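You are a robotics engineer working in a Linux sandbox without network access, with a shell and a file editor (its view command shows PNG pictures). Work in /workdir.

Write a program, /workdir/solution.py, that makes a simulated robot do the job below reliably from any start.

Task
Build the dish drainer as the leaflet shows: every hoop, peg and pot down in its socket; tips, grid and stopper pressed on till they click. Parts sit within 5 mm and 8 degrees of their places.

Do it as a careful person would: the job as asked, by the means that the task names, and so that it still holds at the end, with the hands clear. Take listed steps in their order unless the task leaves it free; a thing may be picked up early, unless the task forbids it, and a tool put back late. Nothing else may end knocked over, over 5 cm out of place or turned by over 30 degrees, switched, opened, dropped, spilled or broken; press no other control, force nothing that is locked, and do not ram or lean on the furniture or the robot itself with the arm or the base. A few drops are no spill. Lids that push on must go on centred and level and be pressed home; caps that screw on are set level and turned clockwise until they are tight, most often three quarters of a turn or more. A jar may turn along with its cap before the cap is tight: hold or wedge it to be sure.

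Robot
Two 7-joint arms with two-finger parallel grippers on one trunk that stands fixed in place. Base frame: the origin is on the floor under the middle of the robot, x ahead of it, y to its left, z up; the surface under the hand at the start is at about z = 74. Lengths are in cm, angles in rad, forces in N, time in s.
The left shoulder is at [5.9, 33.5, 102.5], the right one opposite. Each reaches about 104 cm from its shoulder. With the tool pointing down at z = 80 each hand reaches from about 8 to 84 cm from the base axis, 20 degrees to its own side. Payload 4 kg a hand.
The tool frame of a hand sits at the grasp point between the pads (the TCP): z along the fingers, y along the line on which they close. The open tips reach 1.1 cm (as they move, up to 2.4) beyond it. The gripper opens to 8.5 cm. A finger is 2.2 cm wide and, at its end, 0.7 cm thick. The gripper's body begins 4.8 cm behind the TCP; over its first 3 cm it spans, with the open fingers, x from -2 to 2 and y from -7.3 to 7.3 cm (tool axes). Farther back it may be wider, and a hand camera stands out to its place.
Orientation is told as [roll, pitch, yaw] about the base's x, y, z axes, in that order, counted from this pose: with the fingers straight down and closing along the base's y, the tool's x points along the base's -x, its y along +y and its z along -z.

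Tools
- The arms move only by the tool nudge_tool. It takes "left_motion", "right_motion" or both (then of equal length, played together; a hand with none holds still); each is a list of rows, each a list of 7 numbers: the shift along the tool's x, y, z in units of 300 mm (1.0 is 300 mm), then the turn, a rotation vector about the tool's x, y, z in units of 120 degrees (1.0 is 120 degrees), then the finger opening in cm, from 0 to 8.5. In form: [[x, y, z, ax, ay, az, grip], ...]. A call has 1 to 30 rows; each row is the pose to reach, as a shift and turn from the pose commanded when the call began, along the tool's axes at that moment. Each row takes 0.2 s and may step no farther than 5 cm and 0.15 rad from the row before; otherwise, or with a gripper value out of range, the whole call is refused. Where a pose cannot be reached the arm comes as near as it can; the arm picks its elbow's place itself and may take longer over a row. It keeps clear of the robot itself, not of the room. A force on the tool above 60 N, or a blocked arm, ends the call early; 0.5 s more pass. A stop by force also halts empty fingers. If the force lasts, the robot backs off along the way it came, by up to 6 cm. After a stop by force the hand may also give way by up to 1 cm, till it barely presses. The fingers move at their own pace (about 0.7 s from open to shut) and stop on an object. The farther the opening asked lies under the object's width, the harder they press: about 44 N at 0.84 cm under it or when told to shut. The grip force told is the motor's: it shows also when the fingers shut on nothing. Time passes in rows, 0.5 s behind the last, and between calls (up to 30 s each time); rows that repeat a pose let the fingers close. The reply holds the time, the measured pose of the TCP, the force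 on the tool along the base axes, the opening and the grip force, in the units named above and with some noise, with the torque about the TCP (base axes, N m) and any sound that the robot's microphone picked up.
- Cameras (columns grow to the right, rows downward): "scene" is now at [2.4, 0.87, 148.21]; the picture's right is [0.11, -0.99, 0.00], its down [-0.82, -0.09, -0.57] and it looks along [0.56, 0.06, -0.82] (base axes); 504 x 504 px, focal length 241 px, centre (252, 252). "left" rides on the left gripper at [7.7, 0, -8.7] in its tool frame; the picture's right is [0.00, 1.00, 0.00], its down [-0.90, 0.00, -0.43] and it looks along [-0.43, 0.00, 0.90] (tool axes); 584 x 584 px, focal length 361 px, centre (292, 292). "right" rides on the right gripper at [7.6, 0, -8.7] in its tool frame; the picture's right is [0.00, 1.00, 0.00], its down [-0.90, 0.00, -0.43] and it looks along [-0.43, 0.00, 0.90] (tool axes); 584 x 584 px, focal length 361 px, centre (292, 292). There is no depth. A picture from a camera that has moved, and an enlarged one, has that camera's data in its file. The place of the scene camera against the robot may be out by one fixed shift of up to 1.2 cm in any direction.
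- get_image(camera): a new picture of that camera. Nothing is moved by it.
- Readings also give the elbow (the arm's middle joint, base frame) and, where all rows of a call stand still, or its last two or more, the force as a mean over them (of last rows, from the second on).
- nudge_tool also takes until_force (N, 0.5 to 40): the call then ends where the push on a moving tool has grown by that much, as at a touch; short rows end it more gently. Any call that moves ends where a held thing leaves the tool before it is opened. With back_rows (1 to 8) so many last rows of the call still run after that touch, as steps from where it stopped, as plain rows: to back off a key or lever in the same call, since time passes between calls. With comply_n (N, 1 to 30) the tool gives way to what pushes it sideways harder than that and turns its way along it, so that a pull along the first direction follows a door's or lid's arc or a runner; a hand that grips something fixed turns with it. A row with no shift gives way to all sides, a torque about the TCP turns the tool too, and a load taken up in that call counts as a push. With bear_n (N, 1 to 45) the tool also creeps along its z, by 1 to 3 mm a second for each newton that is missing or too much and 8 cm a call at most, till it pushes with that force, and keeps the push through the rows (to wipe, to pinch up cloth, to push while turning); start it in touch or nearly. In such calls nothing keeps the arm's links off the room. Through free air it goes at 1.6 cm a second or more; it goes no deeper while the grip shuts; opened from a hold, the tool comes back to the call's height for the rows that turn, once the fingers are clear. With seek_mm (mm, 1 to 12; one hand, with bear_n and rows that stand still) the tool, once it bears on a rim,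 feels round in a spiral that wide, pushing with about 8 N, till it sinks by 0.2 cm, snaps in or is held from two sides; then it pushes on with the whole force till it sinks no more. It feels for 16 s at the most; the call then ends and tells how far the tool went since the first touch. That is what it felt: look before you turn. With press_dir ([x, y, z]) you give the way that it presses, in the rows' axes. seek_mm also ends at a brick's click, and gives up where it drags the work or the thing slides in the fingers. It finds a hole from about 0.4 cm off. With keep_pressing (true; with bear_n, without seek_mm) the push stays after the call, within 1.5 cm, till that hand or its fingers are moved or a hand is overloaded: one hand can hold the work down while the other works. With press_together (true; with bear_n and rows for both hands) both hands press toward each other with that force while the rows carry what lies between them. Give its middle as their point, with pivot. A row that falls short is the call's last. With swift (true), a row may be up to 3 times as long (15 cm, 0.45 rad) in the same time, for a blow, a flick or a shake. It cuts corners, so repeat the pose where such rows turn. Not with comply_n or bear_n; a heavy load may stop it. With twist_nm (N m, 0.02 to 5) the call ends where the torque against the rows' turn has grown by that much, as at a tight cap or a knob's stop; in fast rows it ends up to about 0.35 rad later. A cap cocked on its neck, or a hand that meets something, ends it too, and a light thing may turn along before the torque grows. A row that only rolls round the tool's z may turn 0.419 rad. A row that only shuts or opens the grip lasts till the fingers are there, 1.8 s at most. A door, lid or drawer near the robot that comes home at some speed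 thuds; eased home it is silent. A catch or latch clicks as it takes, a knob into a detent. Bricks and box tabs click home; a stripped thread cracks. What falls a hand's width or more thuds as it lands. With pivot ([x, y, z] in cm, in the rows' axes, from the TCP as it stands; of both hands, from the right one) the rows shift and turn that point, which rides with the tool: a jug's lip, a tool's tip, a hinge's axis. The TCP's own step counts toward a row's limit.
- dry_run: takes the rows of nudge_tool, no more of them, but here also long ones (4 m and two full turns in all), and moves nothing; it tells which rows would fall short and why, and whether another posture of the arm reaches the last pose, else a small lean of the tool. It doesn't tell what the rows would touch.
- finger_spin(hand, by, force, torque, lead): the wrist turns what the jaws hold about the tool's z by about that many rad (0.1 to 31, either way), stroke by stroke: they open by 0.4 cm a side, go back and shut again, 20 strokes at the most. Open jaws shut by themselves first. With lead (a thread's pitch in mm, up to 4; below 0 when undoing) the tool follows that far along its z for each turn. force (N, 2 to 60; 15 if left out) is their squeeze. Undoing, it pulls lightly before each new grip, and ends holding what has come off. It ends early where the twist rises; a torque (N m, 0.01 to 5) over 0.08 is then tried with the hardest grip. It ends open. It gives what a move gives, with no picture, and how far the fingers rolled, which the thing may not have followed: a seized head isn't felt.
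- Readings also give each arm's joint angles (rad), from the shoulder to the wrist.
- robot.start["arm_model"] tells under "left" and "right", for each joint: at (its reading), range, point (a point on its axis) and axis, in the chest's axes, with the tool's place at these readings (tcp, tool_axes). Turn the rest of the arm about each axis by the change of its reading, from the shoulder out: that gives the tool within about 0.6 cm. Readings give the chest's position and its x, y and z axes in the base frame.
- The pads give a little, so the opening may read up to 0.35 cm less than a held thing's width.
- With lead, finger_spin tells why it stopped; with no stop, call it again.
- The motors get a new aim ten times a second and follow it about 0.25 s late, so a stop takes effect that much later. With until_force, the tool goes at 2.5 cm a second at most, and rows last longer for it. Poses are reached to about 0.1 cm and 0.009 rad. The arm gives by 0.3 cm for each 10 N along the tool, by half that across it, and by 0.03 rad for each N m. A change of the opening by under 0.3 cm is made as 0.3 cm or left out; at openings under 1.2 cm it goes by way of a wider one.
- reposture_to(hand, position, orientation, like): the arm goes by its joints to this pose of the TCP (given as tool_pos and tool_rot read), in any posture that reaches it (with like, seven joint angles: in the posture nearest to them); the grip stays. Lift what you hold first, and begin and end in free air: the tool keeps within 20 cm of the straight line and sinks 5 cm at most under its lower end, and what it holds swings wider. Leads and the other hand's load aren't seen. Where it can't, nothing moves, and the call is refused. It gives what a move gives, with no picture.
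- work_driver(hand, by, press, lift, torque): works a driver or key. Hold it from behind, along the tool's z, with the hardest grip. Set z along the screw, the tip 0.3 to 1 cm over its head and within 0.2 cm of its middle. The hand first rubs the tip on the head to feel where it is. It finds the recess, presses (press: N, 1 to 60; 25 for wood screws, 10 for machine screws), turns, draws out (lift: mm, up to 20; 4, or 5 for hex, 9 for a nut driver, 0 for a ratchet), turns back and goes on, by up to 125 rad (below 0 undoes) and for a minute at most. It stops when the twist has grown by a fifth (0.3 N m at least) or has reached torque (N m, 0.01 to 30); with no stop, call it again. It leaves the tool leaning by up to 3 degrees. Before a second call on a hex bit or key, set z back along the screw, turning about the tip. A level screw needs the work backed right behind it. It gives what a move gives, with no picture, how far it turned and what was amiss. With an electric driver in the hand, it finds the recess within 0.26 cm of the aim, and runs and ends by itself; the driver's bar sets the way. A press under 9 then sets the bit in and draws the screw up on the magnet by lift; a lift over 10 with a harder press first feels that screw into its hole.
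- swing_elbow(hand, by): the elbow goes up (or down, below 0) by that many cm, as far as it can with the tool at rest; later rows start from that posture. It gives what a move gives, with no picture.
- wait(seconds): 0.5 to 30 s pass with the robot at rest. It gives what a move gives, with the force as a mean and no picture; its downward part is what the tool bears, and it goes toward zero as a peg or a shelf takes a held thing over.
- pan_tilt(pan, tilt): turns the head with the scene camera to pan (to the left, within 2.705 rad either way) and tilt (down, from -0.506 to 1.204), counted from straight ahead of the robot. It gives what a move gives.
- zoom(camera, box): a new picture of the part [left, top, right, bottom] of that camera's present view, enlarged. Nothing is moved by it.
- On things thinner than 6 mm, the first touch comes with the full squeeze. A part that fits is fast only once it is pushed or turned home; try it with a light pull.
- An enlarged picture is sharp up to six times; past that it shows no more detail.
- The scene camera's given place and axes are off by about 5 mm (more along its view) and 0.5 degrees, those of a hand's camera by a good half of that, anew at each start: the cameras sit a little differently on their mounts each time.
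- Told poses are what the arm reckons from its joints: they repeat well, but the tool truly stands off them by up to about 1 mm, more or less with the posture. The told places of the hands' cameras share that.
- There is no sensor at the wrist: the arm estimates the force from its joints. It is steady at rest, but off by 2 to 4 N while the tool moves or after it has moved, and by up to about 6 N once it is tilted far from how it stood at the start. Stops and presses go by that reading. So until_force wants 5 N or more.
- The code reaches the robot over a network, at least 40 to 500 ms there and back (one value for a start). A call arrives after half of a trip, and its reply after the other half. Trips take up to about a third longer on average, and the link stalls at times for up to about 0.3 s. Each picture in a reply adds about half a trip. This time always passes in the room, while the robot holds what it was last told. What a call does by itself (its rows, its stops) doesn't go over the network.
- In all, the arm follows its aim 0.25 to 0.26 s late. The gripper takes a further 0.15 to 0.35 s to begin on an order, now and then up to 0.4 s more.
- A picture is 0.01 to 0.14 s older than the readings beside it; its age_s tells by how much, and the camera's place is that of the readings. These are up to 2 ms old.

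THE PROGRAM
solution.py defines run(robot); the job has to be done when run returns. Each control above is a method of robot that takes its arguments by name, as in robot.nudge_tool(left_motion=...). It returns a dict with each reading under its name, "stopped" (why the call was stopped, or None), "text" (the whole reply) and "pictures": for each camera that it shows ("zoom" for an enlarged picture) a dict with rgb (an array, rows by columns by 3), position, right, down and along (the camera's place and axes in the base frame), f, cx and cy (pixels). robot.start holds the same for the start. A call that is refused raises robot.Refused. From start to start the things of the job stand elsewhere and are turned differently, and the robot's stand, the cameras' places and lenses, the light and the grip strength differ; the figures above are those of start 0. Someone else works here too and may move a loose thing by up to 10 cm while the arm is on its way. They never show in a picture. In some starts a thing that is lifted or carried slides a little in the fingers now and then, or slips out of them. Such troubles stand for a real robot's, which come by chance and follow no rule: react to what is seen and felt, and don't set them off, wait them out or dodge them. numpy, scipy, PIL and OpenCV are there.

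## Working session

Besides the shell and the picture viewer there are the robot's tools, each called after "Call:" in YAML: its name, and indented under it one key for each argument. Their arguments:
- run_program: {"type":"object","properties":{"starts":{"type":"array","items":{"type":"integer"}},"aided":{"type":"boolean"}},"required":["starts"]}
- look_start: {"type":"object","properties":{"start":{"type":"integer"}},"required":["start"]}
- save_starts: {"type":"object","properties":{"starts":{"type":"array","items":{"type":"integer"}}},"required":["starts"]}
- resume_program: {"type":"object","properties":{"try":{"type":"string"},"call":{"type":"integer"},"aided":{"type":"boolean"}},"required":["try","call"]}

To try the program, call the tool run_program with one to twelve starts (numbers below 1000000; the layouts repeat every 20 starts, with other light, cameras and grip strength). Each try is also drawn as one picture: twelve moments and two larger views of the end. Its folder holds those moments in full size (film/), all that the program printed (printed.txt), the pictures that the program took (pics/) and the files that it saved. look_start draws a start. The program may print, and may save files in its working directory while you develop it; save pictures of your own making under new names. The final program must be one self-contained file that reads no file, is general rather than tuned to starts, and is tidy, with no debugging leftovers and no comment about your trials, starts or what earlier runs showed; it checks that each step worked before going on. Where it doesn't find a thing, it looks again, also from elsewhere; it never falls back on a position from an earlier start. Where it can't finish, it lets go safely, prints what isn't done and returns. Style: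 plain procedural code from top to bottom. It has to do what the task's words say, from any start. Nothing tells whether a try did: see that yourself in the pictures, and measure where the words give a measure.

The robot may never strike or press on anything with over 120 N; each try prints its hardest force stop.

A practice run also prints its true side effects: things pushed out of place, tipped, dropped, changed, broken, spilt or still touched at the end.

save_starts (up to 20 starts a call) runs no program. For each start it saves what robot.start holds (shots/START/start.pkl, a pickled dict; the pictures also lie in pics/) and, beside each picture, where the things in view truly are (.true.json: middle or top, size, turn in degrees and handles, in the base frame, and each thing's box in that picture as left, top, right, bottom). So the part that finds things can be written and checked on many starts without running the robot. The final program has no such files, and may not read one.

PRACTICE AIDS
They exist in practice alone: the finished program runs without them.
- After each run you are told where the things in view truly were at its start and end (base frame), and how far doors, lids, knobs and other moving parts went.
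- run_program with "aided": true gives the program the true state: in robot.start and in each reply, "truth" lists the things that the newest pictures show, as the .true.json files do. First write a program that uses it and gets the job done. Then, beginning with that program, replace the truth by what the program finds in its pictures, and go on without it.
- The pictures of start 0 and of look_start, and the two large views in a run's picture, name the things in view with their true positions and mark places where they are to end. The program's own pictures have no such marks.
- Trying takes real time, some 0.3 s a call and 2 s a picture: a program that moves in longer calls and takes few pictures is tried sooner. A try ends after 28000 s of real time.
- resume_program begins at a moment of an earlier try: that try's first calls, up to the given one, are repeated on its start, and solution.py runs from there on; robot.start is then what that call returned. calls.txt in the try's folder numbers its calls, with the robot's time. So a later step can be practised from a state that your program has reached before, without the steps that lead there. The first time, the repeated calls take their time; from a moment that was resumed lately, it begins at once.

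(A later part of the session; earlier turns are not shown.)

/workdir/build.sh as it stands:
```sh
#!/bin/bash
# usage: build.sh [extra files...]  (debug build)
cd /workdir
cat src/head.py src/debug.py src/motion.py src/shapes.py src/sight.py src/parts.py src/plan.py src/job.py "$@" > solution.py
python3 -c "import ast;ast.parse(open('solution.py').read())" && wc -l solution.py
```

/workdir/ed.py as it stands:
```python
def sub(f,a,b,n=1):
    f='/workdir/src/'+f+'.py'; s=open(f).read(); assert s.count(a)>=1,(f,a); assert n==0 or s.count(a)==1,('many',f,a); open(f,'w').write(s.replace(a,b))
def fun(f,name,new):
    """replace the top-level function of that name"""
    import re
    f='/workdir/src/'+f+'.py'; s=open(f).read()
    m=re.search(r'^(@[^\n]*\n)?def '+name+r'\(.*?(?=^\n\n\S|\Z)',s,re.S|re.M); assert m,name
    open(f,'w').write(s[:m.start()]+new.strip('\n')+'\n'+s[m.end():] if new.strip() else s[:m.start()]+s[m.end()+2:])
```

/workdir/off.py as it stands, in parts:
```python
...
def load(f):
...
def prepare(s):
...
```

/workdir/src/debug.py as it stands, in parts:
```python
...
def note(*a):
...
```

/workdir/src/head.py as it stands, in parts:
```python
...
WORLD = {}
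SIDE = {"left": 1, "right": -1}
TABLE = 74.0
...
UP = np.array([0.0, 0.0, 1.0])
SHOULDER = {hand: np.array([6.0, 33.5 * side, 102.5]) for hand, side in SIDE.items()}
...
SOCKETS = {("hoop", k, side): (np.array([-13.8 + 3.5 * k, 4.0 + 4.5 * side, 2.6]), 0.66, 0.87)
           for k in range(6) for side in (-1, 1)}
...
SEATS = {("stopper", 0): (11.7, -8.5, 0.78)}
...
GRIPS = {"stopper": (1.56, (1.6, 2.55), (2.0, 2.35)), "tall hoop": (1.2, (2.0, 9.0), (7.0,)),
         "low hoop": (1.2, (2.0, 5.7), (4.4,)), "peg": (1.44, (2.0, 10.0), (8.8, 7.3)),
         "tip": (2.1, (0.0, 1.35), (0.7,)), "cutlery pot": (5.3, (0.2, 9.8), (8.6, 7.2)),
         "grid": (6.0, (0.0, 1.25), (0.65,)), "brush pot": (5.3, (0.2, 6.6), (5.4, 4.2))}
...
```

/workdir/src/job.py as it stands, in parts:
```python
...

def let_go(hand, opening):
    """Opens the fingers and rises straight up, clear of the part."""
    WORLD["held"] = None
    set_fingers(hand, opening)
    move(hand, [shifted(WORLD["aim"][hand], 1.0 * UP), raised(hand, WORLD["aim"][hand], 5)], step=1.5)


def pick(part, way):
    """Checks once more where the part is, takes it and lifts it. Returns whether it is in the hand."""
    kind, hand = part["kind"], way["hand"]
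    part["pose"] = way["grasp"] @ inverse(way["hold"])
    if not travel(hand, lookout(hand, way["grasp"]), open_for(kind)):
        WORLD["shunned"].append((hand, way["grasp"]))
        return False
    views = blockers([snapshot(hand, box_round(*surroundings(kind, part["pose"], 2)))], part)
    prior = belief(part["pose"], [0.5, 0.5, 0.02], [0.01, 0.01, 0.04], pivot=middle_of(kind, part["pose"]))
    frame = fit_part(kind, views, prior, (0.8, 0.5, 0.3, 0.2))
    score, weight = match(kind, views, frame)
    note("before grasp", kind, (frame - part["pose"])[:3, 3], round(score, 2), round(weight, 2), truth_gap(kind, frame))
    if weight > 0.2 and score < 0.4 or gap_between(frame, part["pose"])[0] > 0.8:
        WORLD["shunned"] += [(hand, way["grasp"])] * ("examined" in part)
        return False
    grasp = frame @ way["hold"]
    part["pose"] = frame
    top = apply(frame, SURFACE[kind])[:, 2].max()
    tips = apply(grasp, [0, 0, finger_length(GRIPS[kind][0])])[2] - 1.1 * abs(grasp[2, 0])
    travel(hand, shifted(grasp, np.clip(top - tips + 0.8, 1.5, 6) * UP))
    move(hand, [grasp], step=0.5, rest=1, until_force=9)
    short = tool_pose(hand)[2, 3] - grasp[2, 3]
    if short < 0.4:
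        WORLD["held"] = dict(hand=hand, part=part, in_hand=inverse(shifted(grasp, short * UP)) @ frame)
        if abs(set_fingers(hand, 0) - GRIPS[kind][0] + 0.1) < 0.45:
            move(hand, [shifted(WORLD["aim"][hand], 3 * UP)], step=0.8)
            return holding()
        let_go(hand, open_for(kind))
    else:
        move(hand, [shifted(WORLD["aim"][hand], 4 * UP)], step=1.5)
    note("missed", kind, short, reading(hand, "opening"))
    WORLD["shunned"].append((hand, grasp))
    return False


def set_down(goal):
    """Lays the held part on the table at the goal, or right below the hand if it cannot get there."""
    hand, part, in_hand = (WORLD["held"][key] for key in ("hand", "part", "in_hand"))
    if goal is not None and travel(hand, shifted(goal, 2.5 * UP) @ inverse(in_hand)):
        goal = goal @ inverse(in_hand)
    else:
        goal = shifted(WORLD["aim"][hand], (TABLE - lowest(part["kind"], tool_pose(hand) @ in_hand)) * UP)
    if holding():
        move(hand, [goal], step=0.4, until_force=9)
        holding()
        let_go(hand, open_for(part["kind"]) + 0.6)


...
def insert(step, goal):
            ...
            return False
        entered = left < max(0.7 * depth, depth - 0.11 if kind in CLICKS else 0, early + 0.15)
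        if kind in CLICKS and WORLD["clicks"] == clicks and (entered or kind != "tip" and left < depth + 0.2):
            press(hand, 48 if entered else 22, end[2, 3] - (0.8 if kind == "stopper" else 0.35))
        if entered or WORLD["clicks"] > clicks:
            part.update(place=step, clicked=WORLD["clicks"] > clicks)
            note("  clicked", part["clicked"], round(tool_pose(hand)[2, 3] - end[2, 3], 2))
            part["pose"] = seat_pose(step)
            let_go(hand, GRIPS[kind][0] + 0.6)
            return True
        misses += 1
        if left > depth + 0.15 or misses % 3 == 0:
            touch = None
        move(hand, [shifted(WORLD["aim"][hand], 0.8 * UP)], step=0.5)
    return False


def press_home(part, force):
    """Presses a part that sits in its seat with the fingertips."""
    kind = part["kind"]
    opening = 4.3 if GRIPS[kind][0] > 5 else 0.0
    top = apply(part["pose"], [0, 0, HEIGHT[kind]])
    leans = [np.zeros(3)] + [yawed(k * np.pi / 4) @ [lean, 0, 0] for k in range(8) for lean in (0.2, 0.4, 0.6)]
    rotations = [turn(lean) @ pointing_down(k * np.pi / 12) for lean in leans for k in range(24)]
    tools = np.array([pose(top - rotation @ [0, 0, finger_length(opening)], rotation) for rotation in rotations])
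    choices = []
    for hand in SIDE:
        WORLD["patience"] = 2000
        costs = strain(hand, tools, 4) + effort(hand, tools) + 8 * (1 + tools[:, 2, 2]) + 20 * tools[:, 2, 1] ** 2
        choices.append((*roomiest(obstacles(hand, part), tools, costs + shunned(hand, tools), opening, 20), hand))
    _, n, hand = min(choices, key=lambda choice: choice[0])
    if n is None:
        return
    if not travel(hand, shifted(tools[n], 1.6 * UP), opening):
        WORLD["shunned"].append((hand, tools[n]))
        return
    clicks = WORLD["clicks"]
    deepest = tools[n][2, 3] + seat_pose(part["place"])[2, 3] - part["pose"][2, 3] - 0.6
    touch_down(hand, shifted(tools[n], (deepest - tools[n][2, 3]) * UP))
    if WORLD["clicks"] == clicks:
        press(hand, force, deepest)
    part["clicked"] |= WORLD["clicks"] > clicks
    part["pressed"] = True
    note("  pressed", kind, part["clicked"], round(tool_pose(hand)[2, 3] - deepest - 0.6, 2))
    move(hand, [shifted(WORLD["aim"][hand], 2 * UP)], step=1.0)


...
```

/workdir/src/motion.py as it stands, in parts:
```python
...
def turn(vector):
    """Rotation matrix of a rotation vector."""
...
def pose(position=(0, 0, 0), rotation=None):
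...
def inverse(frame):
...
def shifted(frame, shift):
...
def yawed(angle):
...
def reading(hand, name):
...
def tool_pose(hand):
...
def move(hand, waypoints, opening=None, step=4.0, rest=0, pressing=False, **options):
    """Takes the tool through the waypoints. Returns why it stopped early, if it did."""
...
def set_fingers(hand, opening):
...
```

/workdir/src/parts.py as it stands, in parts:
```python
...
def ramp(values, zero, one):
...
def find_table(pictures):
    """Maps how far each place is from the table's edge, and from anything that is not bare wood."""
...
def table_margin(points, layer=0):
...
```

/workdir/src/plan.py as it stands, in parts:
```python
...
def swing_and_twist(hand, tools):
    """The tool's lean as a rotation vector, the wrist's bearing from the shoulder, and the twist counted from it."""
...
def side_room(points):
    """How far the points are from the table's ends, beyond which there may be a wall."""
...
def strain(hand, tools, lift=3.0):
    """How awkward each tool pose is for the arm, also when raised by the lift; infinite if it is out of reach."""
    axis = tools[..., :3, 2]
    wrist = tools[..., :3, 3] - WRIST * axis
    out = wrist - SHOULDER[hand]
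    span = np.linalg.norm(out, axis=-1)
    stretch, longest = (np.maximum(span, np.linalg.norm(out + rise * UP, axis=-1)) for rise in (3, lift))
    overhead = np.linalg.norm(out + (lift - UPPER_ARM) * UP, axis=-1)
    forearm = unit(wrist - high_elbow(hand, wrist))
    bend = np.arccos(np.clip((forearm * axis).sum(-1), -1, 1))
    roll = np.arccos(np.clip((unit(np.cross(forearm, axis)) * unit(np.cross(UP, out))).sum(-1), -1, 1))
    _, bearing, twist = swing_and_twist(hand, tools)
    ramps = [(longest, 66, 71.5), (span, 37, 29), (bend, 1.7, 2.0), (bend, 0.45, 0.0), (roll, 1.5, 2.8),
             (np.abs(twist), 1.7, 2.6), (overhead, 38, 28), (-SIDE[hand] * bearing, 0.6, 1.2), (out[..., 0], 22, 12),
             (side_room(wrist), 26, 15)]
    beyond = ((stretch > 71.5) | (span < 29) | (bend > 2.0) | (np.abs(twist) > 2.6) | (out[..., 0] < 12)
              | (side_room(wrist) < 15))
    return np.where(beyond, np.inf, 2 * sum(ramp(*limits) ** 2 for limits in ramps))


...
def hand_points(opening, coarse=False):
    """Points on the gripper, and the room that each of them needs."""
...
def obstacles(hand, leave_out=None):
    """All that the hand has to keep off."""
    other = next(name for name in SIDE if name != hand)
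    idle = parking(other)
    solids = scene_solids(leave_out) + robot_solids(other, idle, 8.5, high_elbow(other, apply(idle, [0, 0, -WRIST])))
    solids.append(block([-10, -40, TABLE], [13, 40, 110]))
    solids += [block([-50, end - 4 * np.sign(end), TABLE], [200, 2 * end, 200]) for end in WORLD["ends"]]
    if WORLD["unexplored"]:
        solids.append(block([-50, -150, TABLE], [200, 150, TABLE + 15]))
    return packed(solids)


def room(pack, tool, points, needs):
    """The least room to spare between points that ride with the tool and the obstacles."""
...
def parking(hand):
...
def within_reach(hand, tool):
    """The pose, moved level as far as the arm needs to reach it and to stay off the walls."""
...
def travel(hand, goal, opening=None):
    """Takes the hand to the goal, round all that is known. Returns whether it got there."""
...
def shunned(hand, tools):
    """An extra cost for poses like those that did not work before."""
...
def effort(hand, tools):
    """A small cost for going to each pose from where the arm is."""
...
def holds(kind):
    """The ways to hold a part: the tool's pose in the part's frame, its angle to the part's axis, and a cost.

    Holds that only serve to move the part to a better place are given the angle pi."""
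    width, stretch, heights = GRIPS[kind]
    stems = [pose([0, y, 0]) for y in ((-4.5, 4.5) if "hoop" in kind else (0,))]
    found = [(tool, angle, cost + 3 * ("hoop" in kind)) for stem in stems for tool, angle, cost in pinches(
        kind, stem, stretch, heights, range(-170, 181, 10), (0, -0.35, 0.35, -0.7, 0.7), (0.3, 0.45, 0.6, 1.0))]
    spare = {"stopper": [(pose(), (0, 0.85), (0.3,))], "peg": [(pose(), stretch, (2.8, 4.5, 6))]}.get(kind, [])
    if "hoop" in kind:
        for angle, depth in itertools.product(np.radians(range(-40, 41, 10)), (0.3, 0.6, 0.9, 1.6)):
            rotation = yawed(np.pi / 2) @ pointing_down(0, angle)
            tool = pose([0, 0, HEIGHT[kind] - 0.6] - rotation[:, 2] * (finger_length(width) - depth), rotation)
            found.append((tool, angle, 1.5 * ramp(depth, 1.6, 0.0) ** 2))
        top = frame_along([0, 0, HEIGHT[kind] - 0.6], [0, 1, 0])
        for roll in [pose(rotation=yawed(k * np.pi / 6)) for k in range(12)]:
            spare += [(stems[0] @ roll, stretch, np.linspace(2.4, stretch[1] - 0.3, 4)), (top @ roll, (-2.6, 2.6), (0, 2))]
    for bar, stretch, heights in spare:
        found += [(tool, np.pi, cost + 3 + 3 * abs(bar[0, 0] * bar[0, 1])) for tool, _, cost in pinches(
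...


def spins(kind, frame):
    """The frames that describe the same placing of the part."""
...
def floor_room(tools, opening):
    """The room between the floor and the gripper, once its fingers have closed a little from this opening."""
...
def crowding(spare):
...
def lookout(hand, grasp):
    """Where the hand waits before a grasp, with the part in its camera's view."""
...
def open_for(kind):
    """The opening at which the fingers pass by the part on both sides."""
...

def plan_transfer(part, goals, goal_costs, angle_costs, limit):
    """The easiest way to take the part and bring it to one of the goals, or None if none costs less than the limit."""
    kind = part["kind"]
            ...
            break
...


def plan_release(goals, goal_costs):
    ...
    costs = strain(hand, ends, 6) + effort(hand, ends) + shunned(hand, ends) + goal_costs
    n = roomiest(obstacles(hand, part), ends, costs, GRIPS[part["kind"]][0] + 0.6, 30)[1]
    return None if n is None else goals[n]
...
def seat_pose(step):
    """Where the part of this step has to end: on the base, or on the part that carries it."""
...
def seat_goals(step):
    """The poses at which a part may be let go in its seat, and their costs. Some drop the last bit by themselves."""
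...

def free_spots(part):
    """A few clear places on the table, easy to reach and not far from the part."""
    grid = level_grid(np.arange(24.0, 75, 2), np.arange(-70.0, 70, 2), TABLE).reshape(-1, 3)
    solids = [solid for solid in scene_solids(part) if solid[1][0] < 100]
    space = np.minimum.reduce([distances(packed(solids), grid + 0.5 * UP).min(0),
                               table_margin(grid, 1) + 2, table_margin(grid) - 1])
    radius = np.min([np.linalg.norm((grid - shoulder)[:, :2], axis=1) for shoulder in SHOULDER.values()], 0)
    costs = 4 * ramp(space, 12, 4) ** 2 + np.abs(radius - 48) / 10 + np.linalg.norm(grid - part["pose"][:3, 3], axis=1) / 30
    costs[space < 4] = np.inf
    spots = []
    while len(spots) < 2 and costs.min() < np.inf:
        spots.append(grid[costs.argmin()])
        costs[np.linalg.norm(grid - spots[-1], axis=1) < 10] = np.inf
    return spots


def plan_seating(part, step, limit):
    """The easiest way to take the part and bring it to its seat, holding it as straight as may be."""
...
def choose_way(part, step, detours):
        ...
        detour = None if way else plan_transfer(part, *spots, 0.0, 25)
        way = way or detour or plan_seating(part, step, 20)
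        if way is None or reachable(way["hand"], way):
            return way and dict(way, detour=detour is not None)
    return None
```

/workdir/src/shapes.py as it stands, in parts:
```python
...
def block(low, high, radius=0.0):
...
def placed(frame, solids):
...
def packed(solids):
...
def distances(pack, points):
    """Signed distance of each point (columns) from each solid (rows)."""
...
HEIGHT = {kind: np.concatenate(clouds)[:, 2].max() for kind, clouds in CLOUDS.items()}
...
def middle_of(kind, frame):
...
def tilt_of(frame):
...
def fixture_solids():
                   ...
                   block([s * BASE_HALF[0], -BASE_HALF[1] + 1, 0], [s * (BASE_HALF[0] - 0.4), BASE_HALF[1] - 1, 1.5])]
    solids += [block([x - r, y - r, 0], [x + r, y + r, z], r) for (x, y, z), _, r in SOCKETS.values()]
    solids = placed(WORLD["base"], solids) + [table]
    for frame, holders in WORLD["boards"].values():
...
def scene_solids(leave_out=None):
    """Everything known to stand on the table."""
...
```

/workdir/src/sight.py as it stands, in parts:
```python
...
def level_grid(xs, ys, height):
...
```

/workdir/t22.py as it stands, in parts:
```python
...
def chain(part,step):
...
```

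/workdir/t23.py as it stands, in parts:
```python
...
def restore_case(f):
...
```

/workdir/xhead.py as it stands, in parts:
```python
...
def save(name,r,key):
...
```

View /workdir/v/m.png

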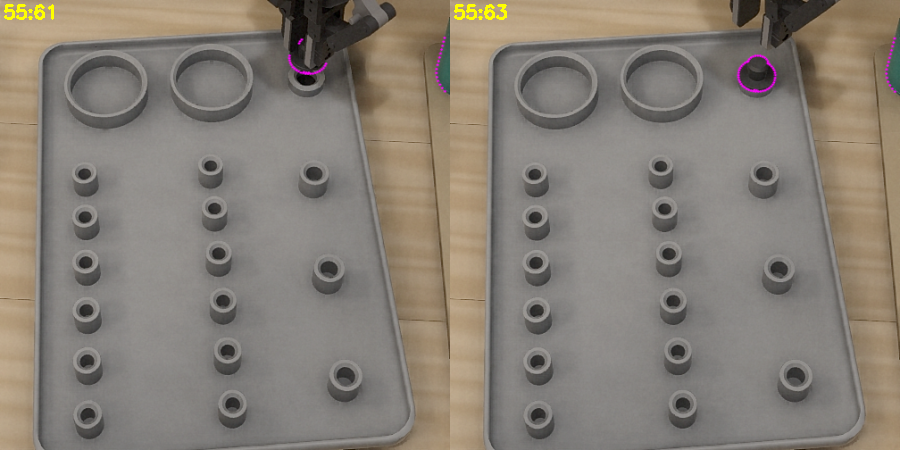

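```bash
cd /workdir && cp -r src v/src_019 && cat > /tmp/e.py <<'EOF'
from ed import *
fun('plan','roomiest','''def way_out(kind, tools, hold):
    """Which way the open fingers leave a part: straight up, or backwards if one of them is under a hoop's top."""
    caught = ("hoop" in kind and abs(hold[0, 1]) < 0.9) * (np.abs(tools[..., 2:3, :3] @ hold[0, :3]) < 0.9)
    return np.where(caught, -tools[..., :3, 2], UP)


def roomiest(pack, tools, ways_out, costs, opening, limit):
    """The cheapest of these poses, counting how tight it is to get in to each. Returns (cost, index)."""
    body = hand_points(round(opening, 1))
    floor = crowding(floor_room(tools, opening))
    best = (limit, None)
    for n in np.argsort(costs + floor):
        if costs[n] + floor[n] >= best[0] - 0.05 or WORLD["patience"] <= 0:
            break
        tight = floor[n]
        for rise in (0, 1.5, 3.5, 6, 9):
            WORLD["patience"] -= 1
            tool = shifted(tools[n], min(rise, 6) * ways_out[n] + max(rise - 6, 0) * UP)
            tight = max(tight, crowding(room(pack, tool, *body) - 0.03 * rise))
            if costs[n] + tight >= best[0]:
                break
        best = min(best, (costs[n] + tight, n), key=lambda choice: choice[0])
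    return best
''')
fun('plan','open_for','''def open_for(kind, play=1.0):
    """The opening at which the fingers pass by the part with this much play."""
    return play + (2.8 if kind == "stopper" else GRIPS[kind][0])
''')
fun('plan','plan_transfer','''def plan_transfer(part, goals, goal_costs, angle_costs, limit, play=1.0):
    """The easiest way to take the part and bring it to one of the goals, or None if none costs less than the limit."""
    kind = part["kind"]
    grips, _, hold_costs = holds(kind)
    opening, release = open_for(kind, play), GRIPS[kind][0] + 0.6
    grasps = spins(kind, part["pose"])[None] @ grips[:, None]
    floor = crowding(floor_room(grasps, opening))
    options, best = [], None
    for hand in SIDE:
        costs = strain(hand, grasps, 11) + effort(hand, grasps) + shunned(hand, grasps) + 6 * grasps[..., 2, 1] ** 2
        costs += (hold_costs + angle_costs)[:, None]
        pack = obstacles(hand, part)
        options += [(bound, hand, n, costs[n], pack) for n, bound in enumerate((costs + floor).min(1)) if bound < limit]
    WORLD["patience"] = 6000
    for bound, hand, n, costs, pack in sorted(options, key=lambda option: option[0]):
        if bound + goal_costs.min() >= limit - 0.05:
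            break
        ends = goals @ grips[n]
        end_costs = strain(hand, ends, 11) + shunned(hand, ends) + goal_costs
        least = (end_costs + crowding(floor_room(ends, release))).min()
        if bound + least >= limit:
            continue
        taking, i = roomiest(pack, grasps[n], way_out(kind, grasps[n], grips[n]), costs, opening, limit - least)
        if i is not None:
            end_costs += 0.1 * np.abs(swing_and_twist(hand, ends)[2] - swing_and_twist(hand, grasps[n, i])[2])
            giving, j = roomiest(pack, ends, way_out(kind, ends, grips[n]), end_costs, release, limit - taking)
            if j is not None:
                limit = taking + giving
                best = dict(hand=hand, hold=grips[n], grasp=grasps[n, i], goal=goals[j], end=ends[j], cost=limit,
                            opening=open_for(kind, max(play, 0.45)))
    return best
''')
sub('plan','''    n = roomiest(obstacles(hand, part), ends, costs, GRIPS[part["kind"]][0] + 0.6, 30)[1]''','''    ways_out = way_out(part["kind"], ends, inverse(in_hand))
    n = roomiest(obstacles(hand, part), ends, ways_out, costs, GRIPS[part["kind"]][0] + 0.6, 30)[1]''')
sub('plan','''        way = way or detour or plan_seating(part, step, 20)
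''','''        way = way or detour or plan_seating(part, step, 20)
        if way is None:
            way = detour = plan_transfer(part, *spots, 0.0, 30, 0.0)
''')
sub('job','''        choices.append((*roomiest(obstacles(hand, part), tools, costs + shunned(hand, tools), opening, 20), hand))''','''        costs += shunned(hand, tools)
        choices.append((*roomiest(obstacles(hand, part), tools, [UP] * len(tools), costs, opening, 20), hand))''')
fun('job','holding','''def let_go(opening):
    """Opens the fingers and takes them clear of the part."""
    hand, part, in_hand = (WORLD["held"][key] for key in ("hand", "part", "in_hand"))
    WORLD["held"] = None
    set_fingers(hand, opening)
    here = WORLD["aim"][hand]
    out = way_out(part["kind"], here, inverse(in_hand))
    move(hand, [shifted(here, out), within_reach(hand, shifted(here, 5 * out))], step=1.5)


def holding():
    """Whether the part is still between the fingers. One that slips out is marked as lost where that happened."""
    held = WORLD["held"]
    if held is not None:
        held["part"]["pose"] = tool_pose(held["hand"]) @ held["in_hand"]
        if reading(held["hand"], "opening") < 0.5 or "left the tool" in (WORLD["reading"].get("stopped") or ""):
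            note("LOST", held["part"]["kind"], middle_of(held["part"]["kind"], held["part"]["pose"]))
            held["part"]["lost"] = True
            let_go(open_for(held["part"]["kind"], 0.8))
    return WORLD["held"] is not None
''')
s=open('src/job.py').read(); a=s.index('def let_go(hand, opening):'); b=s.index('def pick('); open('src/job.py','w').write(s[:a]+s[b:])
sub('job','''lookout(hand, way["grasp"]), open_for(kind)):''','''lookout(hand, way["grasp"]), way["opening"]):''')
sub('job','''    travel(hand, shifted(grasp, np.clip(top - tips + 0.8, 1.5, 6) * UP))
    move(hand, [grasp], step=0.5, rest=1, until_force=9)
    short = tool_pose(hand)[2, 3] - grasp[2, 3]
    if short < 0.4:
        WORLD["held"] = dict(hand=hand, part=part, in_hand=inverse(shifted(grasp, short * UP)) @ frame)''','''    out = way_out(kind, grasp, way["hold"])
    travel(hand, shifted(grasp, np.clip(top - tips + 0.8, 1.5, 6) * out))
    move(hand, [grasp], step=0.5, rest=1, until_force=9)
    short = (tool_pose(hand) - grasp)[:3, 3] @ out
    if short < 0.4:
        WORLD["held"] = dict(hand=hand, part=part, in_hand=inverse(shifted(grasp, short * out)) @ frame)''')
sub('job','''        let_go(hand, open_for(kind))
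    else:
        move(hand, [shifted(WORLD["aim"][hand], 4 * UP)], step=1.5)''','''        let_go(way["opening"])
    else:
        move(hand, [shifted(WORLD["aim"][hand], 4 * out)], step=1.5)''')
sub('job','''        move(hand, [goal], step=0.4, until_force=9)
        holding()
        let_go(hand, open_for(part["kind"]) + 0.6)''','''        move(hand, [goal], step=0.4, until_force=9)
    if holding():
        let_go(open_for(part["kind"], 1.6))''')
sub('job','''            let_go(hand, GRIPS[kind][0] + 0.6)''','''            let_go(GRIPS[kind][0] + 0.6)''')
sub('shapes','''    solids += [block([x - r, y - r, 0], [x + r, y + r, z], r) for (x, y, z), _, r in SOCKETS.values()]
''','''    for name, ((x, y, z), _, r) in SOCKETS.items():
        if name[0] == "ring":
            wall = [block([r - 0.48, -0.75, 0], [r - 0.03, 0.75, z])]
            solids += [placed(pose([x, y, 0], yawed(k * np.pi / 6)), wall)[0] for k in range(12)]
        else:
            solids.append(block([x - r, y - r, 0], [x + r, y + r, z], r))
''')
EOF
python3 /tmp/e.py && ./build.sh && grep -n "fixture_solids\|scene_solids" src/*.py | cut -c1-150 && sed -n '/^def blockers/,/^def belief/p' src/parts.py | head -50 && cat > t25.py <<'EOF'
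exec(open('t23.py').read().split("if __name__=='__main__':\n    ims")[0])
for f in sorted(glob.glob('v/noway_*.pkl')) if len(sys.argv)<2 else ['v/noway_%s_0.pkl'%n for n in sys.argv[1:]]:
    s,step,part=restore_case(f); t=time.time(); c=middle_of(part['kind'],part['pose']).round(); tl=round(np.degrees(tilt_of(part['pose']))); print(f[8:-6],c,tl,' '.join(chain(part,step)),'%.0fs'%(time.time()-t),flush=True)
EOF
sed -i '1s/^/import glob\n/' t25.py; ls v/noway* | wc -l
```

```text
2146 solution.py
src/parts.py:106:    solids = scene_solids(leave_out)
src/parts.py:284:    fixtures, anyhow = packed(fixture_solids()), mode == "anyhow"
src/plan.py:67:    solids = scene_solids(leave_out) + robot_solids(other, idle, 8.5, high_elbow(other, apply(idle, [0, 0, -WRIST])))
src/plan.py:251:        sights = packed([solid for solid in scene_solids() if distances(packed([solid]), [point]).min() > 1.5])
src/plan.py:429:    solids = [solid for solid in scene_solids(part) if solid[1][0] < 100]
src/shapes.py:142:def fixture_solids():
src/shapes.py:171:def scene_solids(leave_out=None):
src/shapes.py:173:    return fixture_solids() + [solid for part in WORLD["parts"] if part is not leave_out
def blockers(pictures, leave_out=None):
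    solids = scene_solids(leave_out)
    return [(picture, packed(solids + picture["arms"])) for picture in pictures]


def fit_part(kind, views, prior, reaches, frame=None):
    """The pose at which the part's outline lies best on the edges in the pictures."""
    expected, spreads, axes, pivot = prior
    frame = expected if frame is None else frame
    grip = apply(inverse(expected), pivot)
    stiffness = np.kron(np.eye(2), axes.T) / spreads[:, None]
    size = 6 + 2 * len(views)
    for reach in reaches:
        centre = apply(frame, grip)
        rows, misses, weights = [np.zeros((0, size))], [[]], [[]]
        for k, (picture, pack) in enumerate(views):
            points, pixels, normals, share = outline(picture, kind, frame, pack)
            if len(points) < 6:
                continue
            camera = eye(picture)
            local = apply(inverse(camera), points)
            scale = picture["f"] / local[:, 2]
            offsets, clarity = find_edges(picture, COLOUR[kind], pixels, normals, reach, scale.mean())
            ways = np.c_[normals, -(normals * local[:, :2]).sum(1) / local[:, 2]] @ camera[:3, :3].T
            row = np.zeros((len(points), size))
            row[:, :3], row[:, 3:6], row[:, 6 + 2 * k:8 + 2 * k] = ways, np.cross(points - centre, ways), normals
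            rows.append(row)
            misses.append(offsets / scale)
            weights.append(clarity ** 2 * share * 60 / len(points) / (0.03 ** 2 + (0.5 / scale) ** 2))
        rows, misses, weights = np.concatenate(rows), np.concatenate(misses), np.concatenate(weights)
        held = np.diag(np.r_[np.zeros(6), np.full(size - 6, 1 / 0.06 ** 2)])
        held[:6, :6] = stiffness.T @ stiffness
        pull = -held[:, :6] @ np.r_[centre - pivot, turn_vector(frame[:3, :3] @ expected[:3, :3].T)]
        change = np.zeros(size)
        for width in np.geomspace(reach, max(reach / 4, 0.04), 5):
            trust = weights / (1 + ((misses - rows @ change) / width) ** 2) ** 2
            change = np.linalg.solve(rows.T * trust @ rows + held, rows.T @ (trust * misses) + pull)
        rotation = turn(change[3:6]) @ frame[:3, :3]
        frame = pose(centre + change[:3] - rotation @ grip, rotation)
    return frame


def hollowness(kind, views, frame):
    """Above zero if the part's mouth looks darker than its rim, and its other end does not."""
    height, facing, inner, outer = MOUTH[kind]
    angles = np.arange(16) * np.pi / 8
    circle = np.c_[np.cos(angles), np.sin(angles), np.zeros(16)]
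    total, weight = 0.0, 0.1
    for sign in (1, -1):
        end = frame @ pose([0, 0, height if sign > 0 else HEIGHT[kind] - height])
26
```

```bash
cd /workdir && timeout 560 python3 t25.py
```

```text
0_tallhoop0 [54. 33. 75.] 90 d7 s9 8s
10_lowhoop1 [55. -3. 75.] 90 NOWAY 5s
10_tallhoop0 [62. 22. 75.] 90 d7 s8 5s
12_tallhoop1 [43. 28. 75.] 90 NOWAY 6s
14_lowhoop1 [54. 37. 75.] 90 d6 s8 3s
14_tallhoop2 [43. 36. 75.] 90 NOWAY 7s
15_grid0 [45.  6. 75.] 0 NOWAY 13s
16_lowhoop1 [59. 11. 75.] 90 NOWAY 4s
17_lowhoop2 [50.  9. 75.] 90 NOWAY 4s
17_tip2 [ 45. -17.  75.] 90 d5 s2 2s
18_stopper0 [ 77. -45.  75.] 180 NOWAY 0s
19_lowhoop0 [53. 30. 75.] 90 d9 s9 1s
19_tip0 [44.  1. 76.] 90 NOWAY 5s
2_lowhoop1 [31. 19. 75.] 90 d7 d5 d5 d5 d5 d5 d5 LONG 17s
2_lowhoop2 [34. 19. 75.] 90 d6 d5 d5 d5 d5 d5 d5 LONG 20s
2_tip2 [32. -3. 76.] 180 NOWAY 29s
3_tip0 [66. -0. 75.] 135 NOWAY 4s
3_tip2 [49. -2. 76.] 180 NOWAY 32s
7_lowhoop2 [60. 29. 75.] 90 d5 d5 d5 d5 d5 d5 d5 LONG 43s
8_tip2 [41. -4. 76.] 135 d9 d2 s2 4s
9_lowhoop0 [48. 39. 75.] 90 NOWAY 2s
9_peg0 [36. -7. 75.] 90 NOWAY 15s
r40_lowhoop [81. 15. 75.] 90 NOWAY 1s
r40_tallhoop [52. 15. 76.] 91 d6 s10 7s
r48_tip [51. -9. 76.] 180 NOWAY 19s
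r59_stopper [ 46. -13.  75.] 113 NOWAY 0s
```

```bash
cd /workdir && python3 t23.py 10_lowhoop1 12_tallhoop1 14_tallhoop2 15_grid0 16_lowhoop1 17_lowhoop2 19_tip0 2_tip2 3_tip0 3_tip2 9_lowhoop0 9_peg0 2_lowhoop1 7_lowhoop2 18_stopper0; cat > t26.py <<'EOF'
exec(open('t23.py').read().split("if __name__=='__main__':\n    ims")[0])
for name in sys.argv[1:]:
  s,step,part=restore_case(f'v/noway_{name}_0.pkl'); kind=step[0]; op=open_for(kind,0.0)
  grips,ang,hc=holds(kind); grasps=spins(kind,part['pose'])[None]@grips[:,None]
  fl=floor_room(grasps,op); print(name,len(grips),'floor ok',(fl>0).sum())
  for hand in SIDE:
    c=strain(hand,grasps,11)+6*grasps[...,2,1]**2+hc[:,None]+crowding(fl); pack=obstacles(hand,part); body=hand_points(round(op,1))
    idx=np.argwhere(c<30); idx=idx[np.random.default_rng(0).permutation(len(idx))[:500]]
    R=[(round(float(min(room(pack,shifted(grasps[i,j],r*UP),*body) for r in (0,1.5,3.5,6,9))),2),round(float(c[i,j]),1),round(np.degrees(ang[i])),round(np.degrees(np.arccos(-grasps[i,j][2,2])))) for i,j in idx]
    print(' ',hand,(c<30).sum(),sorted(R)[::-1][:4])
EOF
python3 t26.py r59_stopper 10_lowhoop1 12_tallhoop1 14_tallhoop2 15_grid0 16_lowhoop1 17_lowhoop2 19_tip0 2_tip2 3_tip0 3_tip2 9_lowhoop0 9_peg0 r48_tip r40_lowhoop
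```

```text
r59_stopper 317 floor ok 20
  left 20 [(-0.18, 3.6, -120, 7), (-0.18, 3.3, 120, 7), (-0.25, 5.5, -90, 23), (-0.25, 5.5, -90, 23)]
  right 10 [(-0.18, 3.0, -120, 7), (-0.25, 4.3, -90, 23), (-0.25, 4.2, -90, 23), (-0.26, 2.8, -100, 13)]
10_lowhoop1 3265 floor ok 120
  left 91 [(-0.07, 5.3, -90, 0), (-0.15, 5.1, 180, 0), (-0.15, 5.1, -90, 0), (-0.17, 8.2, 80, 10)]
  right 112 [(-0.07, 6.4, -90, 0), (-0.07, 5.2, 90, 0), (-0.15, 6.2, -90, 0), (-0.15, 6.0, 180, 0)]
12_tallhoop1 3349 floor ok 148
  left 93 [(-0.27, 6.7, 180, 15), (-0.41, 6.7, 180, 15), (-0.42, 5.5, 180, 0), (-0.46, 6.7, 180, 15)]
  right 62 [(-0.52, 8.3, 180, 0), (-0.52, 8.2, 180, 0), (-0.59, 10.5, 50, 40), (-0.59, 10.5, -50, 40)]
14_tallhoop2 3349 floor ok 664
  left 256 [(-0.04, 4.8, -90, 0), (-0.07, 4.0, 180, 0), (-0.12, 5.0, -90, 0), (-0.12, 3.9, -90, 0)]
  right 138 [(-0.08, 10.3, 180, 33), (-0.09, 10.7, 180, 41), (-0.09, 10.6, 180, 41), (-0.15, 10.8, 180, 41)]
15_grid0 720 floor ok 120
  left 100 [(-0.6, 2.9, 0, 0), (-0.61, 3.7, 0, 0), (-0.61, 3.1, 0, 0), (-0.62, 4.4, 0, 0)]
  right 100 [(-0.6, 3.2, 0, 0), (-0.6, 3.1, 0, 0), (-0.61, 3.3, 0, 0), (-0.62, 3.3, 0, 0)]
16_lowhoop1 3265 floor ok 120
  left 62 [(-0.66, 10.6, 150, 60), (-0.66, 10.1, 140, 50), (-0.66, 9.4, 130, 40), (-0.66, 7.5, 110, 20)]
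  right 54 [(-0.66, 9.3, 150, 60), (-0.66, 9.1, 140, 50), (-0.66, 8.6, 130, 40), (-0.66, 8.5, -130, 40)]
17_lowhoop2 3265 floor ok 120
  left 118 [(-0.63, 8.9, -60, 30), (-0.63, 7.7, 60, 30), (-0.66, 7.0, -80, 10), (-0.66, 6.4, 80, 10)]
  right 60 [(-0.63, 7.7, -60, 30), (-0.66, 6.5, -80, 10), (-0.67, 8.0, -50, 40), (-0.68, 6.8, 180, 15)]
19_tip0 720 floor ok 412
  left 367 [(-0.41, 3.8, -110, 20), (-0.41, 3.3, 110, 20), (-0.41, 3.0, -90, 0), (-0.41, 2.1, 90, 0)]
  right 391 [(-0.41, 3.4, 110, 20), (-0.41, 3.4, -110, 20), (-0.41, 2.3, -90, 0), (-0.41, 2.2, 90, 0)]
2_tip2 720 floor ok 3168
  left 2201 [(-0.5, 2.1, 170, 10), (-0.51, 1.1, 180, 0), (-0.53, 1.2, 180, 0), (-0.53, 1.0, -170, 10)]
  right 2144 [(-0.5, 1.1, 180, 0), (-0.5, 1.0, 180, 0), (-0.51, 6.2, -160, 20), (-0.51, 4.9, 160, 20)]
3_tip0 720 floor ok 1086
  left 473 [(-0.17, 3.0, 140, 21), (-0.2, 2.8, 140, 21), (-0.21, 3.8, 150, 17), (-0.24, 3.8, 150, 17)]
  right 323 [(-0.48, 4.1, -130, 23), (-0.5, 4.0, -130, 23), (-0.53, 3.1, -120, 28), (-0.56, 1.8, -130, 12)]
3_tip2 720 floor ok 3168
  left 2440 [(-0.54, 1.0, 180, 0), (-0.56, 1.4, -170, 10), (-0.57, 1.8, 180, 0), (-0.57, 1.1, 170, 10)]
  right 2476 [(-0.54, 0.9, 180, 0), (-0.57, 1.7, 180, 0), (-0.58, 0.3, 180, 0), (-0.59, 0.3, 180, 0)]
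9_lowhoop0 3265 floor ok 120
  left 114 [(-0.03, 6.8, 180, 15), (-0.03, 6.7, 180, 15), (-0.29, 7.1, -70, 20), (-0.29, 7.0, 70, 20)]
  right 7 [(-0.82, 9.1, 120, 30), (-0.92, 8.6, 130, 40), (-1.0, 8.8, 140, 50), (-1.03, 8.2, 130, 40)]
9_peg0 1472 floor ok 262
  left 244 [(-0.09, 6.5, 180, 15), (-0.09, 6.1, 180, 15), (-0.1, 5.3, 180, 0), (-0.1, 5.2, 180, 0)]
  right 250 [(-0.09, 6.3, 180, 15), (-0.09, 5.8, 180, 15), (-0.1, 4.8, 180, 0), (-0.1, 4.6, 180, 0)]
r48_tip 720 floor ok 3216
  left 2254 [(-0.03, 1.2, -150, 30), (-0.11, 1.4, 180, 0), (-0.12, 2.0, -150, 30), (-0.13, 1.7, 140, 40)]
  right 2520 [(-0.03, 0.8, -160, 20), (-0.03, 0.7, 150, 30), (-0.09, 0.5, 140, 40), (-0.11, 1.5, -170, 10)]
r40_lowhoop 3265 floor ok 144
  left 28 [(-1.52, 7.5, 60, 30), (-1.53, 7.7, 50, 40), (-1.53, 7.7, -50, 40), (-1.57, 7.7, 180, 15)]
  right 7 [(-1.53, 8.0, -50, 40), (-1.64, 7.7, -40, 50), (-1.66, 8.4, -30, 60), (-1.66, 8.1, -30, 60)]
```

View /workdir/v/m.png

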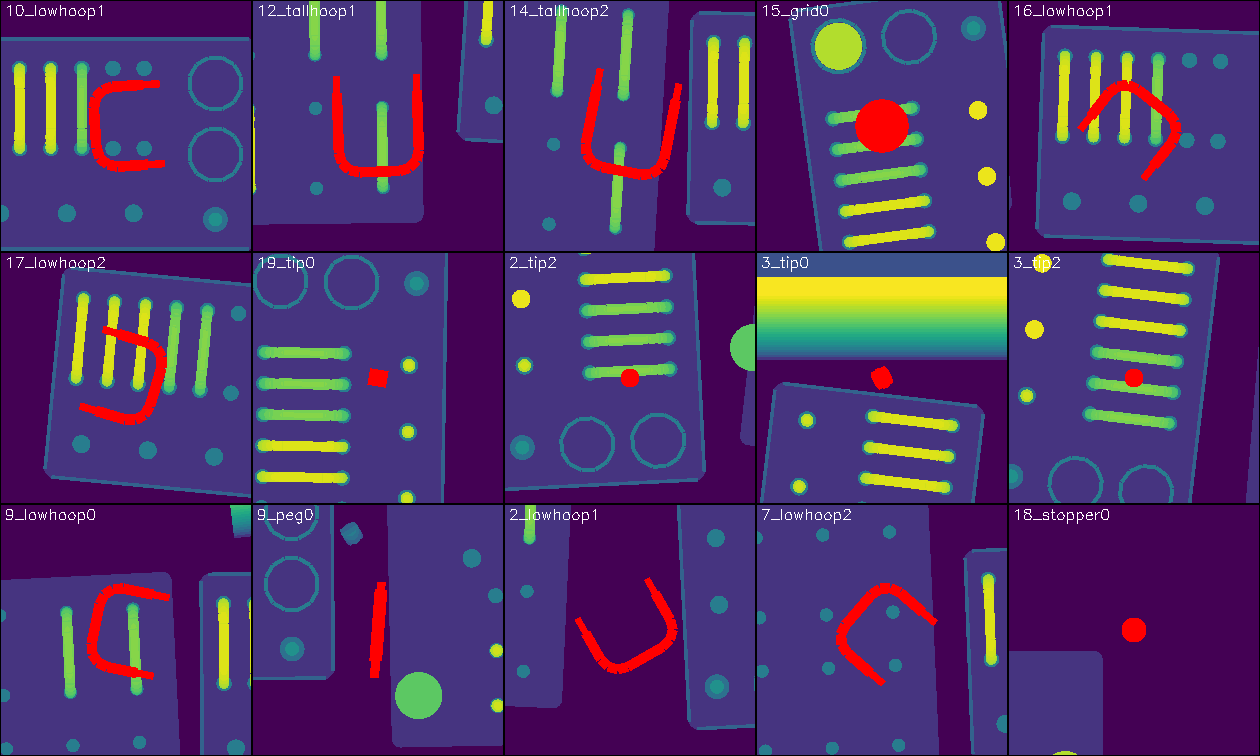

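```bash
cd /workdir && cat > t27.py <<'EOF'
"""can a leg hold seat each hoop?"""
exec(open('t22.py').read().split("if __name__")[0])
for s in eval(sys.argv[1]):
    P,T=prepare(s); W=pickle.load(open(f'v/world{s}.pkl','rb')); WORLD.update(W); find_table([load(P['scene'][0])]); WORLD.update(unexplored=False,ends=(min(WORLD['ends'][0],-77.),100.)); WORLD['aim']={h:parking(h) for h in SIDE}
    row=[]
    for step in list(SEATS)[:7]:
        k=step[0]; part=next(p for p in WORLD['parts'] if p['kind']==k and p['place'] is None)
        if 'hoop' in k and step[1]+(k=='low hoop')>0:
            grips,ang,hc=holds(k); goals,gc=seat_goals(step); best=(99,)
            ok=np.flatnonzero((abs(grips[:,0,1])<.5)&(abs(ang)<1.6)&(abs(ang)>.42))
            for hand in SIDE:
                pack=obstacles(hand,part); E=goals[None]@grips[ok][:,None]; C=strain(hand,E,11)+gc+hc[ok][:,None]+1.3*ang[ok][:,None]**2
                for m in np.argsort(C.min(1)):
                    if C[m].min()>=best[0]: break
                    WORLD['patience']=99; c,j=roomiest(pack,E[m],way_out(k,E[m],grips[ok[m]]),C[m],1.8,best[0])
                    if j is not None: best=(round(float(c),1),hand[0],round(np.degrees(ang[ok[m]])))
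            row.append(best)
        part.update(place=step,pose=seat_pose(step))
    B=WORLD['base']; print(s,B[:2,3].round(),round(np.degrees(np.arctan2(B[1,0],B[0,0]))),' '.join('/'.join(map(str,r)) for r in row),flush=True)
EOF
timeout 570 python3 t27.py 'range(20)'
```

```text
0 [51. 11.] -90 3.6/l/-40 3.6/l/-40 4.0/r/40 4.0/r/40 4.0/r/40
1 [37.  3.] -86 3.6/r/40 3.6/r/40 4.0/r/40 4.0/r/40 4.0/r/40
2 [36.  1.] -177 4.7/l/40 5.4/r/30 6.9/l/-30 99 99
3 [48.  2.] 173 3.8/r/40 3.9/r/40 4.5/r/40 5.0/l/40 5.3/l/30
4 [40.  8.] -82 3.6/r/40 3.6/r/40 4.0/r/40 4.0/r/40 4.0/r/40
5 [62.  9.] -96 3.6/l/-40 3.6/r/40 4.0/r/40 4.0/r/40 4.0/r/40
6 [48.  7.] 2 3.6/l/-40 3.6/l/-40 4.0/l/-40 4.0/l/-40 4.6/l/-30
7 [58.  3.] -88 3.6/r/40 3.6/r/40 4.0/r/40 4.0/r/40 4.0/r/40
8 [48.  5.] -89 3.6/l/-40 3.6/r/40 4.0/r/40 4.0/r/40 4.0/r/40
9 [43. 15.] -90 3.6/l/-40 3.6/l/-40 4.0/l/-40 4.0/r/40 4.0/r/40
10 [53. -2.] -90 3.6/r/40 3.6/r/40 4.0/r/40 4.0/r/40 4.0/r/40
11 [43.  2.] -91 3.6/r/40 3.6/r/40 4.0/r/40 4.0/r/40 4.0/r/40
12 [53.  2.] -94 3.6/r/40 3.6/r/40 4.0/r/40 4.0/r/40 4.0/r/40
13 [58. 10.] -90 3.6/l/-40 3.6/l/-40 4.0/r/40 4.0/r/40 4.0/r/40
14 [44. 13.] -91 3.6/l/-40 3.6/l/-40 4.0/r/40 4.0/r/40 4.0/r/40
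15 [43.  2.] 8 3.6/l/-40 3.6/l/-40 4.0/l/-40 4.0/l/-40 4.0/l/-40
16 [58.  5.] -92 3.6/l/-40 3.6/r/40 4.0/r/40 4.0/r/40 4.0/r/40
17 [50.  1.] -95 3.6/r/40 3.6/r/40 4.0/r/40 4.0/r/40 4.0/r/40
18 [59.  4.] 100 3.6/l/40 3.6/l/40 4.0/l/40 4.0/l/40 4.0/l/40
19 [43.  6.] -1 3.6/l/-40 3.6/l/-40 4.0/l/-40 4.0/l/-40 4.0/l/-40
```

```bash
cd /workdir && python3 - <<'EOF'
from ed import *
sub('plan','(out[..., 0] < 12)','(out[..., 0] < 7)')
sub('plan','solids.append(block([-10, -40, TABLE], [13, 40, 110]))','solids.append(block([-10, -40, TABLE], [8, 40, 110]))')
EOF
./build.sh; python3 t27.py '[2]'; ls runs/019_start41/film | head -20 | tr '\n' ' '; python3 - <<'EOF'
from PIL import Image
im=Image.open('/workdir/runs/019_start41/film.png'); print(im.size); im.resize((im.size[0]*2//3,im.size[1]*2//3)).save('/workdir/v/m.png')
EOF
```

```text
2146 solution.py
2 [36.  1.] -177 4.7/l/40 5.4/r/30 6.5/l/-30 8.0/l/-30 99
00_0s.png 01_26s.png 02_63s.png 03_118s.png 04_164s.png 05_224s.png 06_315s.png 07_428s.png 08_592s.png 09_693s.png 10_812s.png 11_933s.png (1280, 1000)
```

View /workdir/v/m.png

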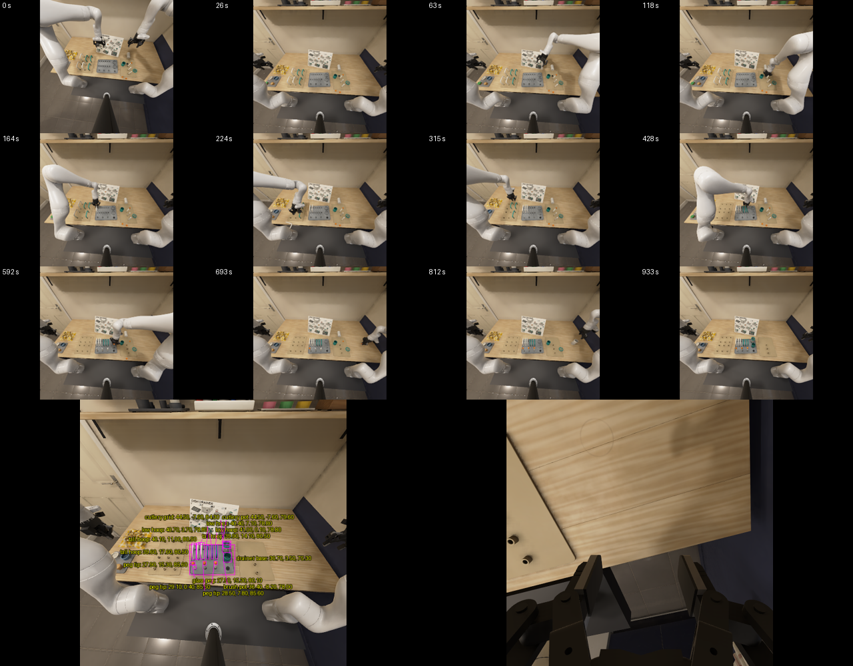

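```bash
cd /workdir && sed -n '/^def ramp/,/^$/p;/^def level_grid/,/^$/p;/^def sample/,/^$/p' src/*.py && cat > /tmp/e.py <<'EOF'
from ed import *
sub('plan','(out[..., 0] < 7)','(out[..., 0] < 4)')
sub('plan','''             (side_room(wrist), 26, 15)]''','''             (out[..., 0], 12, 8), (side_room(wrist), 26, 15)]''')
sub('plan','''    solids.append(block([-10, -40, TABLE], [8, 40, 110]))
''','''    solids += [block([-10, 24 * side, TABLE], [14, 42 * side, 110]) for side in SIDE.values()]
    solids.append(block([-10, -24, TABLE], [4, 24, 160]))
''')
sub('plan','''    spare = {"stopper": [(pose(), (0, 0.85), (0.3,))], "peg": [(pose(), stretch, (2.8, 4.5, 6))]}.get(kind, [])
''','''    endways = pose([0, 0, HEIGHT[kind] / 2], turn([np.pi / 2, 0, 0]))
    spare = {"stopper": [(pose(), (0, 0.85), (0.3,))], "peg": [(pose(), stretch, (2.8, 4.5, 6))],
             "tip": [(endways, (-0.5, 0.5), (0,))]}.get(kind, [])
''')
fun('plan','free_spots','''def free_spots(part):
    """A few clear places on the table that are easy to reach: near the part, and near each shoulder."""
    grid = level_grid(np.arange(24.0, 75, 2), np.arange(-70.0, 70, 2), TABLE).reshape(-1, 3)
    solids = [solid for solid in scene_solids(part) if solid[1][0] < 100]
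    space = np.minimum.reduce([distances(packed(solids), grid + 0.5 * UP).min(0),
                               table_margin(grid, 1) + 2, table_margin(grid) - 1])
    awkward = [np.abs(np.linalg.norm((grid - shoulder)[:, :2], axis=1) - 48) / 10 for shoulder in SHOULDER.values()]
    costs = 4 * ramp(space, 12, 4) ** 2 + np.linalg.norm(grid - part["pose"][:3, 3], axis=1) / 30
    costs[space < 4] = np.inf
    spots = []
    for extra in (np.min(awkward, 0), 1.5 * awkward[0], 1.5 * awkward[1]):
        if costs.min() < np.inf:
            spots.append(grid[(costs + extra).argmin()])
            costs[np.linalg.norm(grid - spots[-1], axis=1) < 10] = np.inf
    return spots
''')
EOF
python3 /tmp/e.py; ./build.sh; python3 t27.py '[2]'; python3 t25.py 2_lowhoop1 2_lowhoop2 7_lowhoop2 19_tip0 3_tip0 18_stopper0
```

```text
def ramp(values, zero, one):
    return np.clip((values - zero) / (one - zero), 0, 1)

def sample(image, pixels):
    grid = (np.asarray(pixels) - 0.5).astype(np.float32)
    flat = grid.reshape(-1, 2)
    padded = np.pad(flat, ((0, -len(flat) % 1024), (0, 0))).reshape(-1, 1024, 2)
    values = cv2.remap(image, padded, None, cv2.INTER_LINEAR, borderMode=cv2.BORDER_REPLICATE)
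    return values.reshape(-1, *image.shape[2:])[:len(flat)].reshape(grid.shape[:-1] + image.shape[2:])

def level_grid(xs, ys, height):
    return np.stack(np.broadcast_arrays(xs[:, None], ys[None, :], height), -1).astype(float)

2150 solution.py
2 [36.  1.] -177 4.7/l/40 5.4/r/30 6.5/l/-30 8.0/l/-30 9.0/l/-30
2_lowhoop1 [31. 19. 75.] 90 d7 s12 4s
2_lowhoop2 [34. 19. 75.] 90 d6 s14 5s
7_lowhoop2 [60. 29. 75.] 90 d13 s9 6s
19_tip0 [44.  1. 76.] 90 NOWAY 8s
3_tip0 [66. -0. 75.] 135 NOWAY 5s
18_stopper0 [ 77. -45.  75.] 180 NOWAY 0s
```

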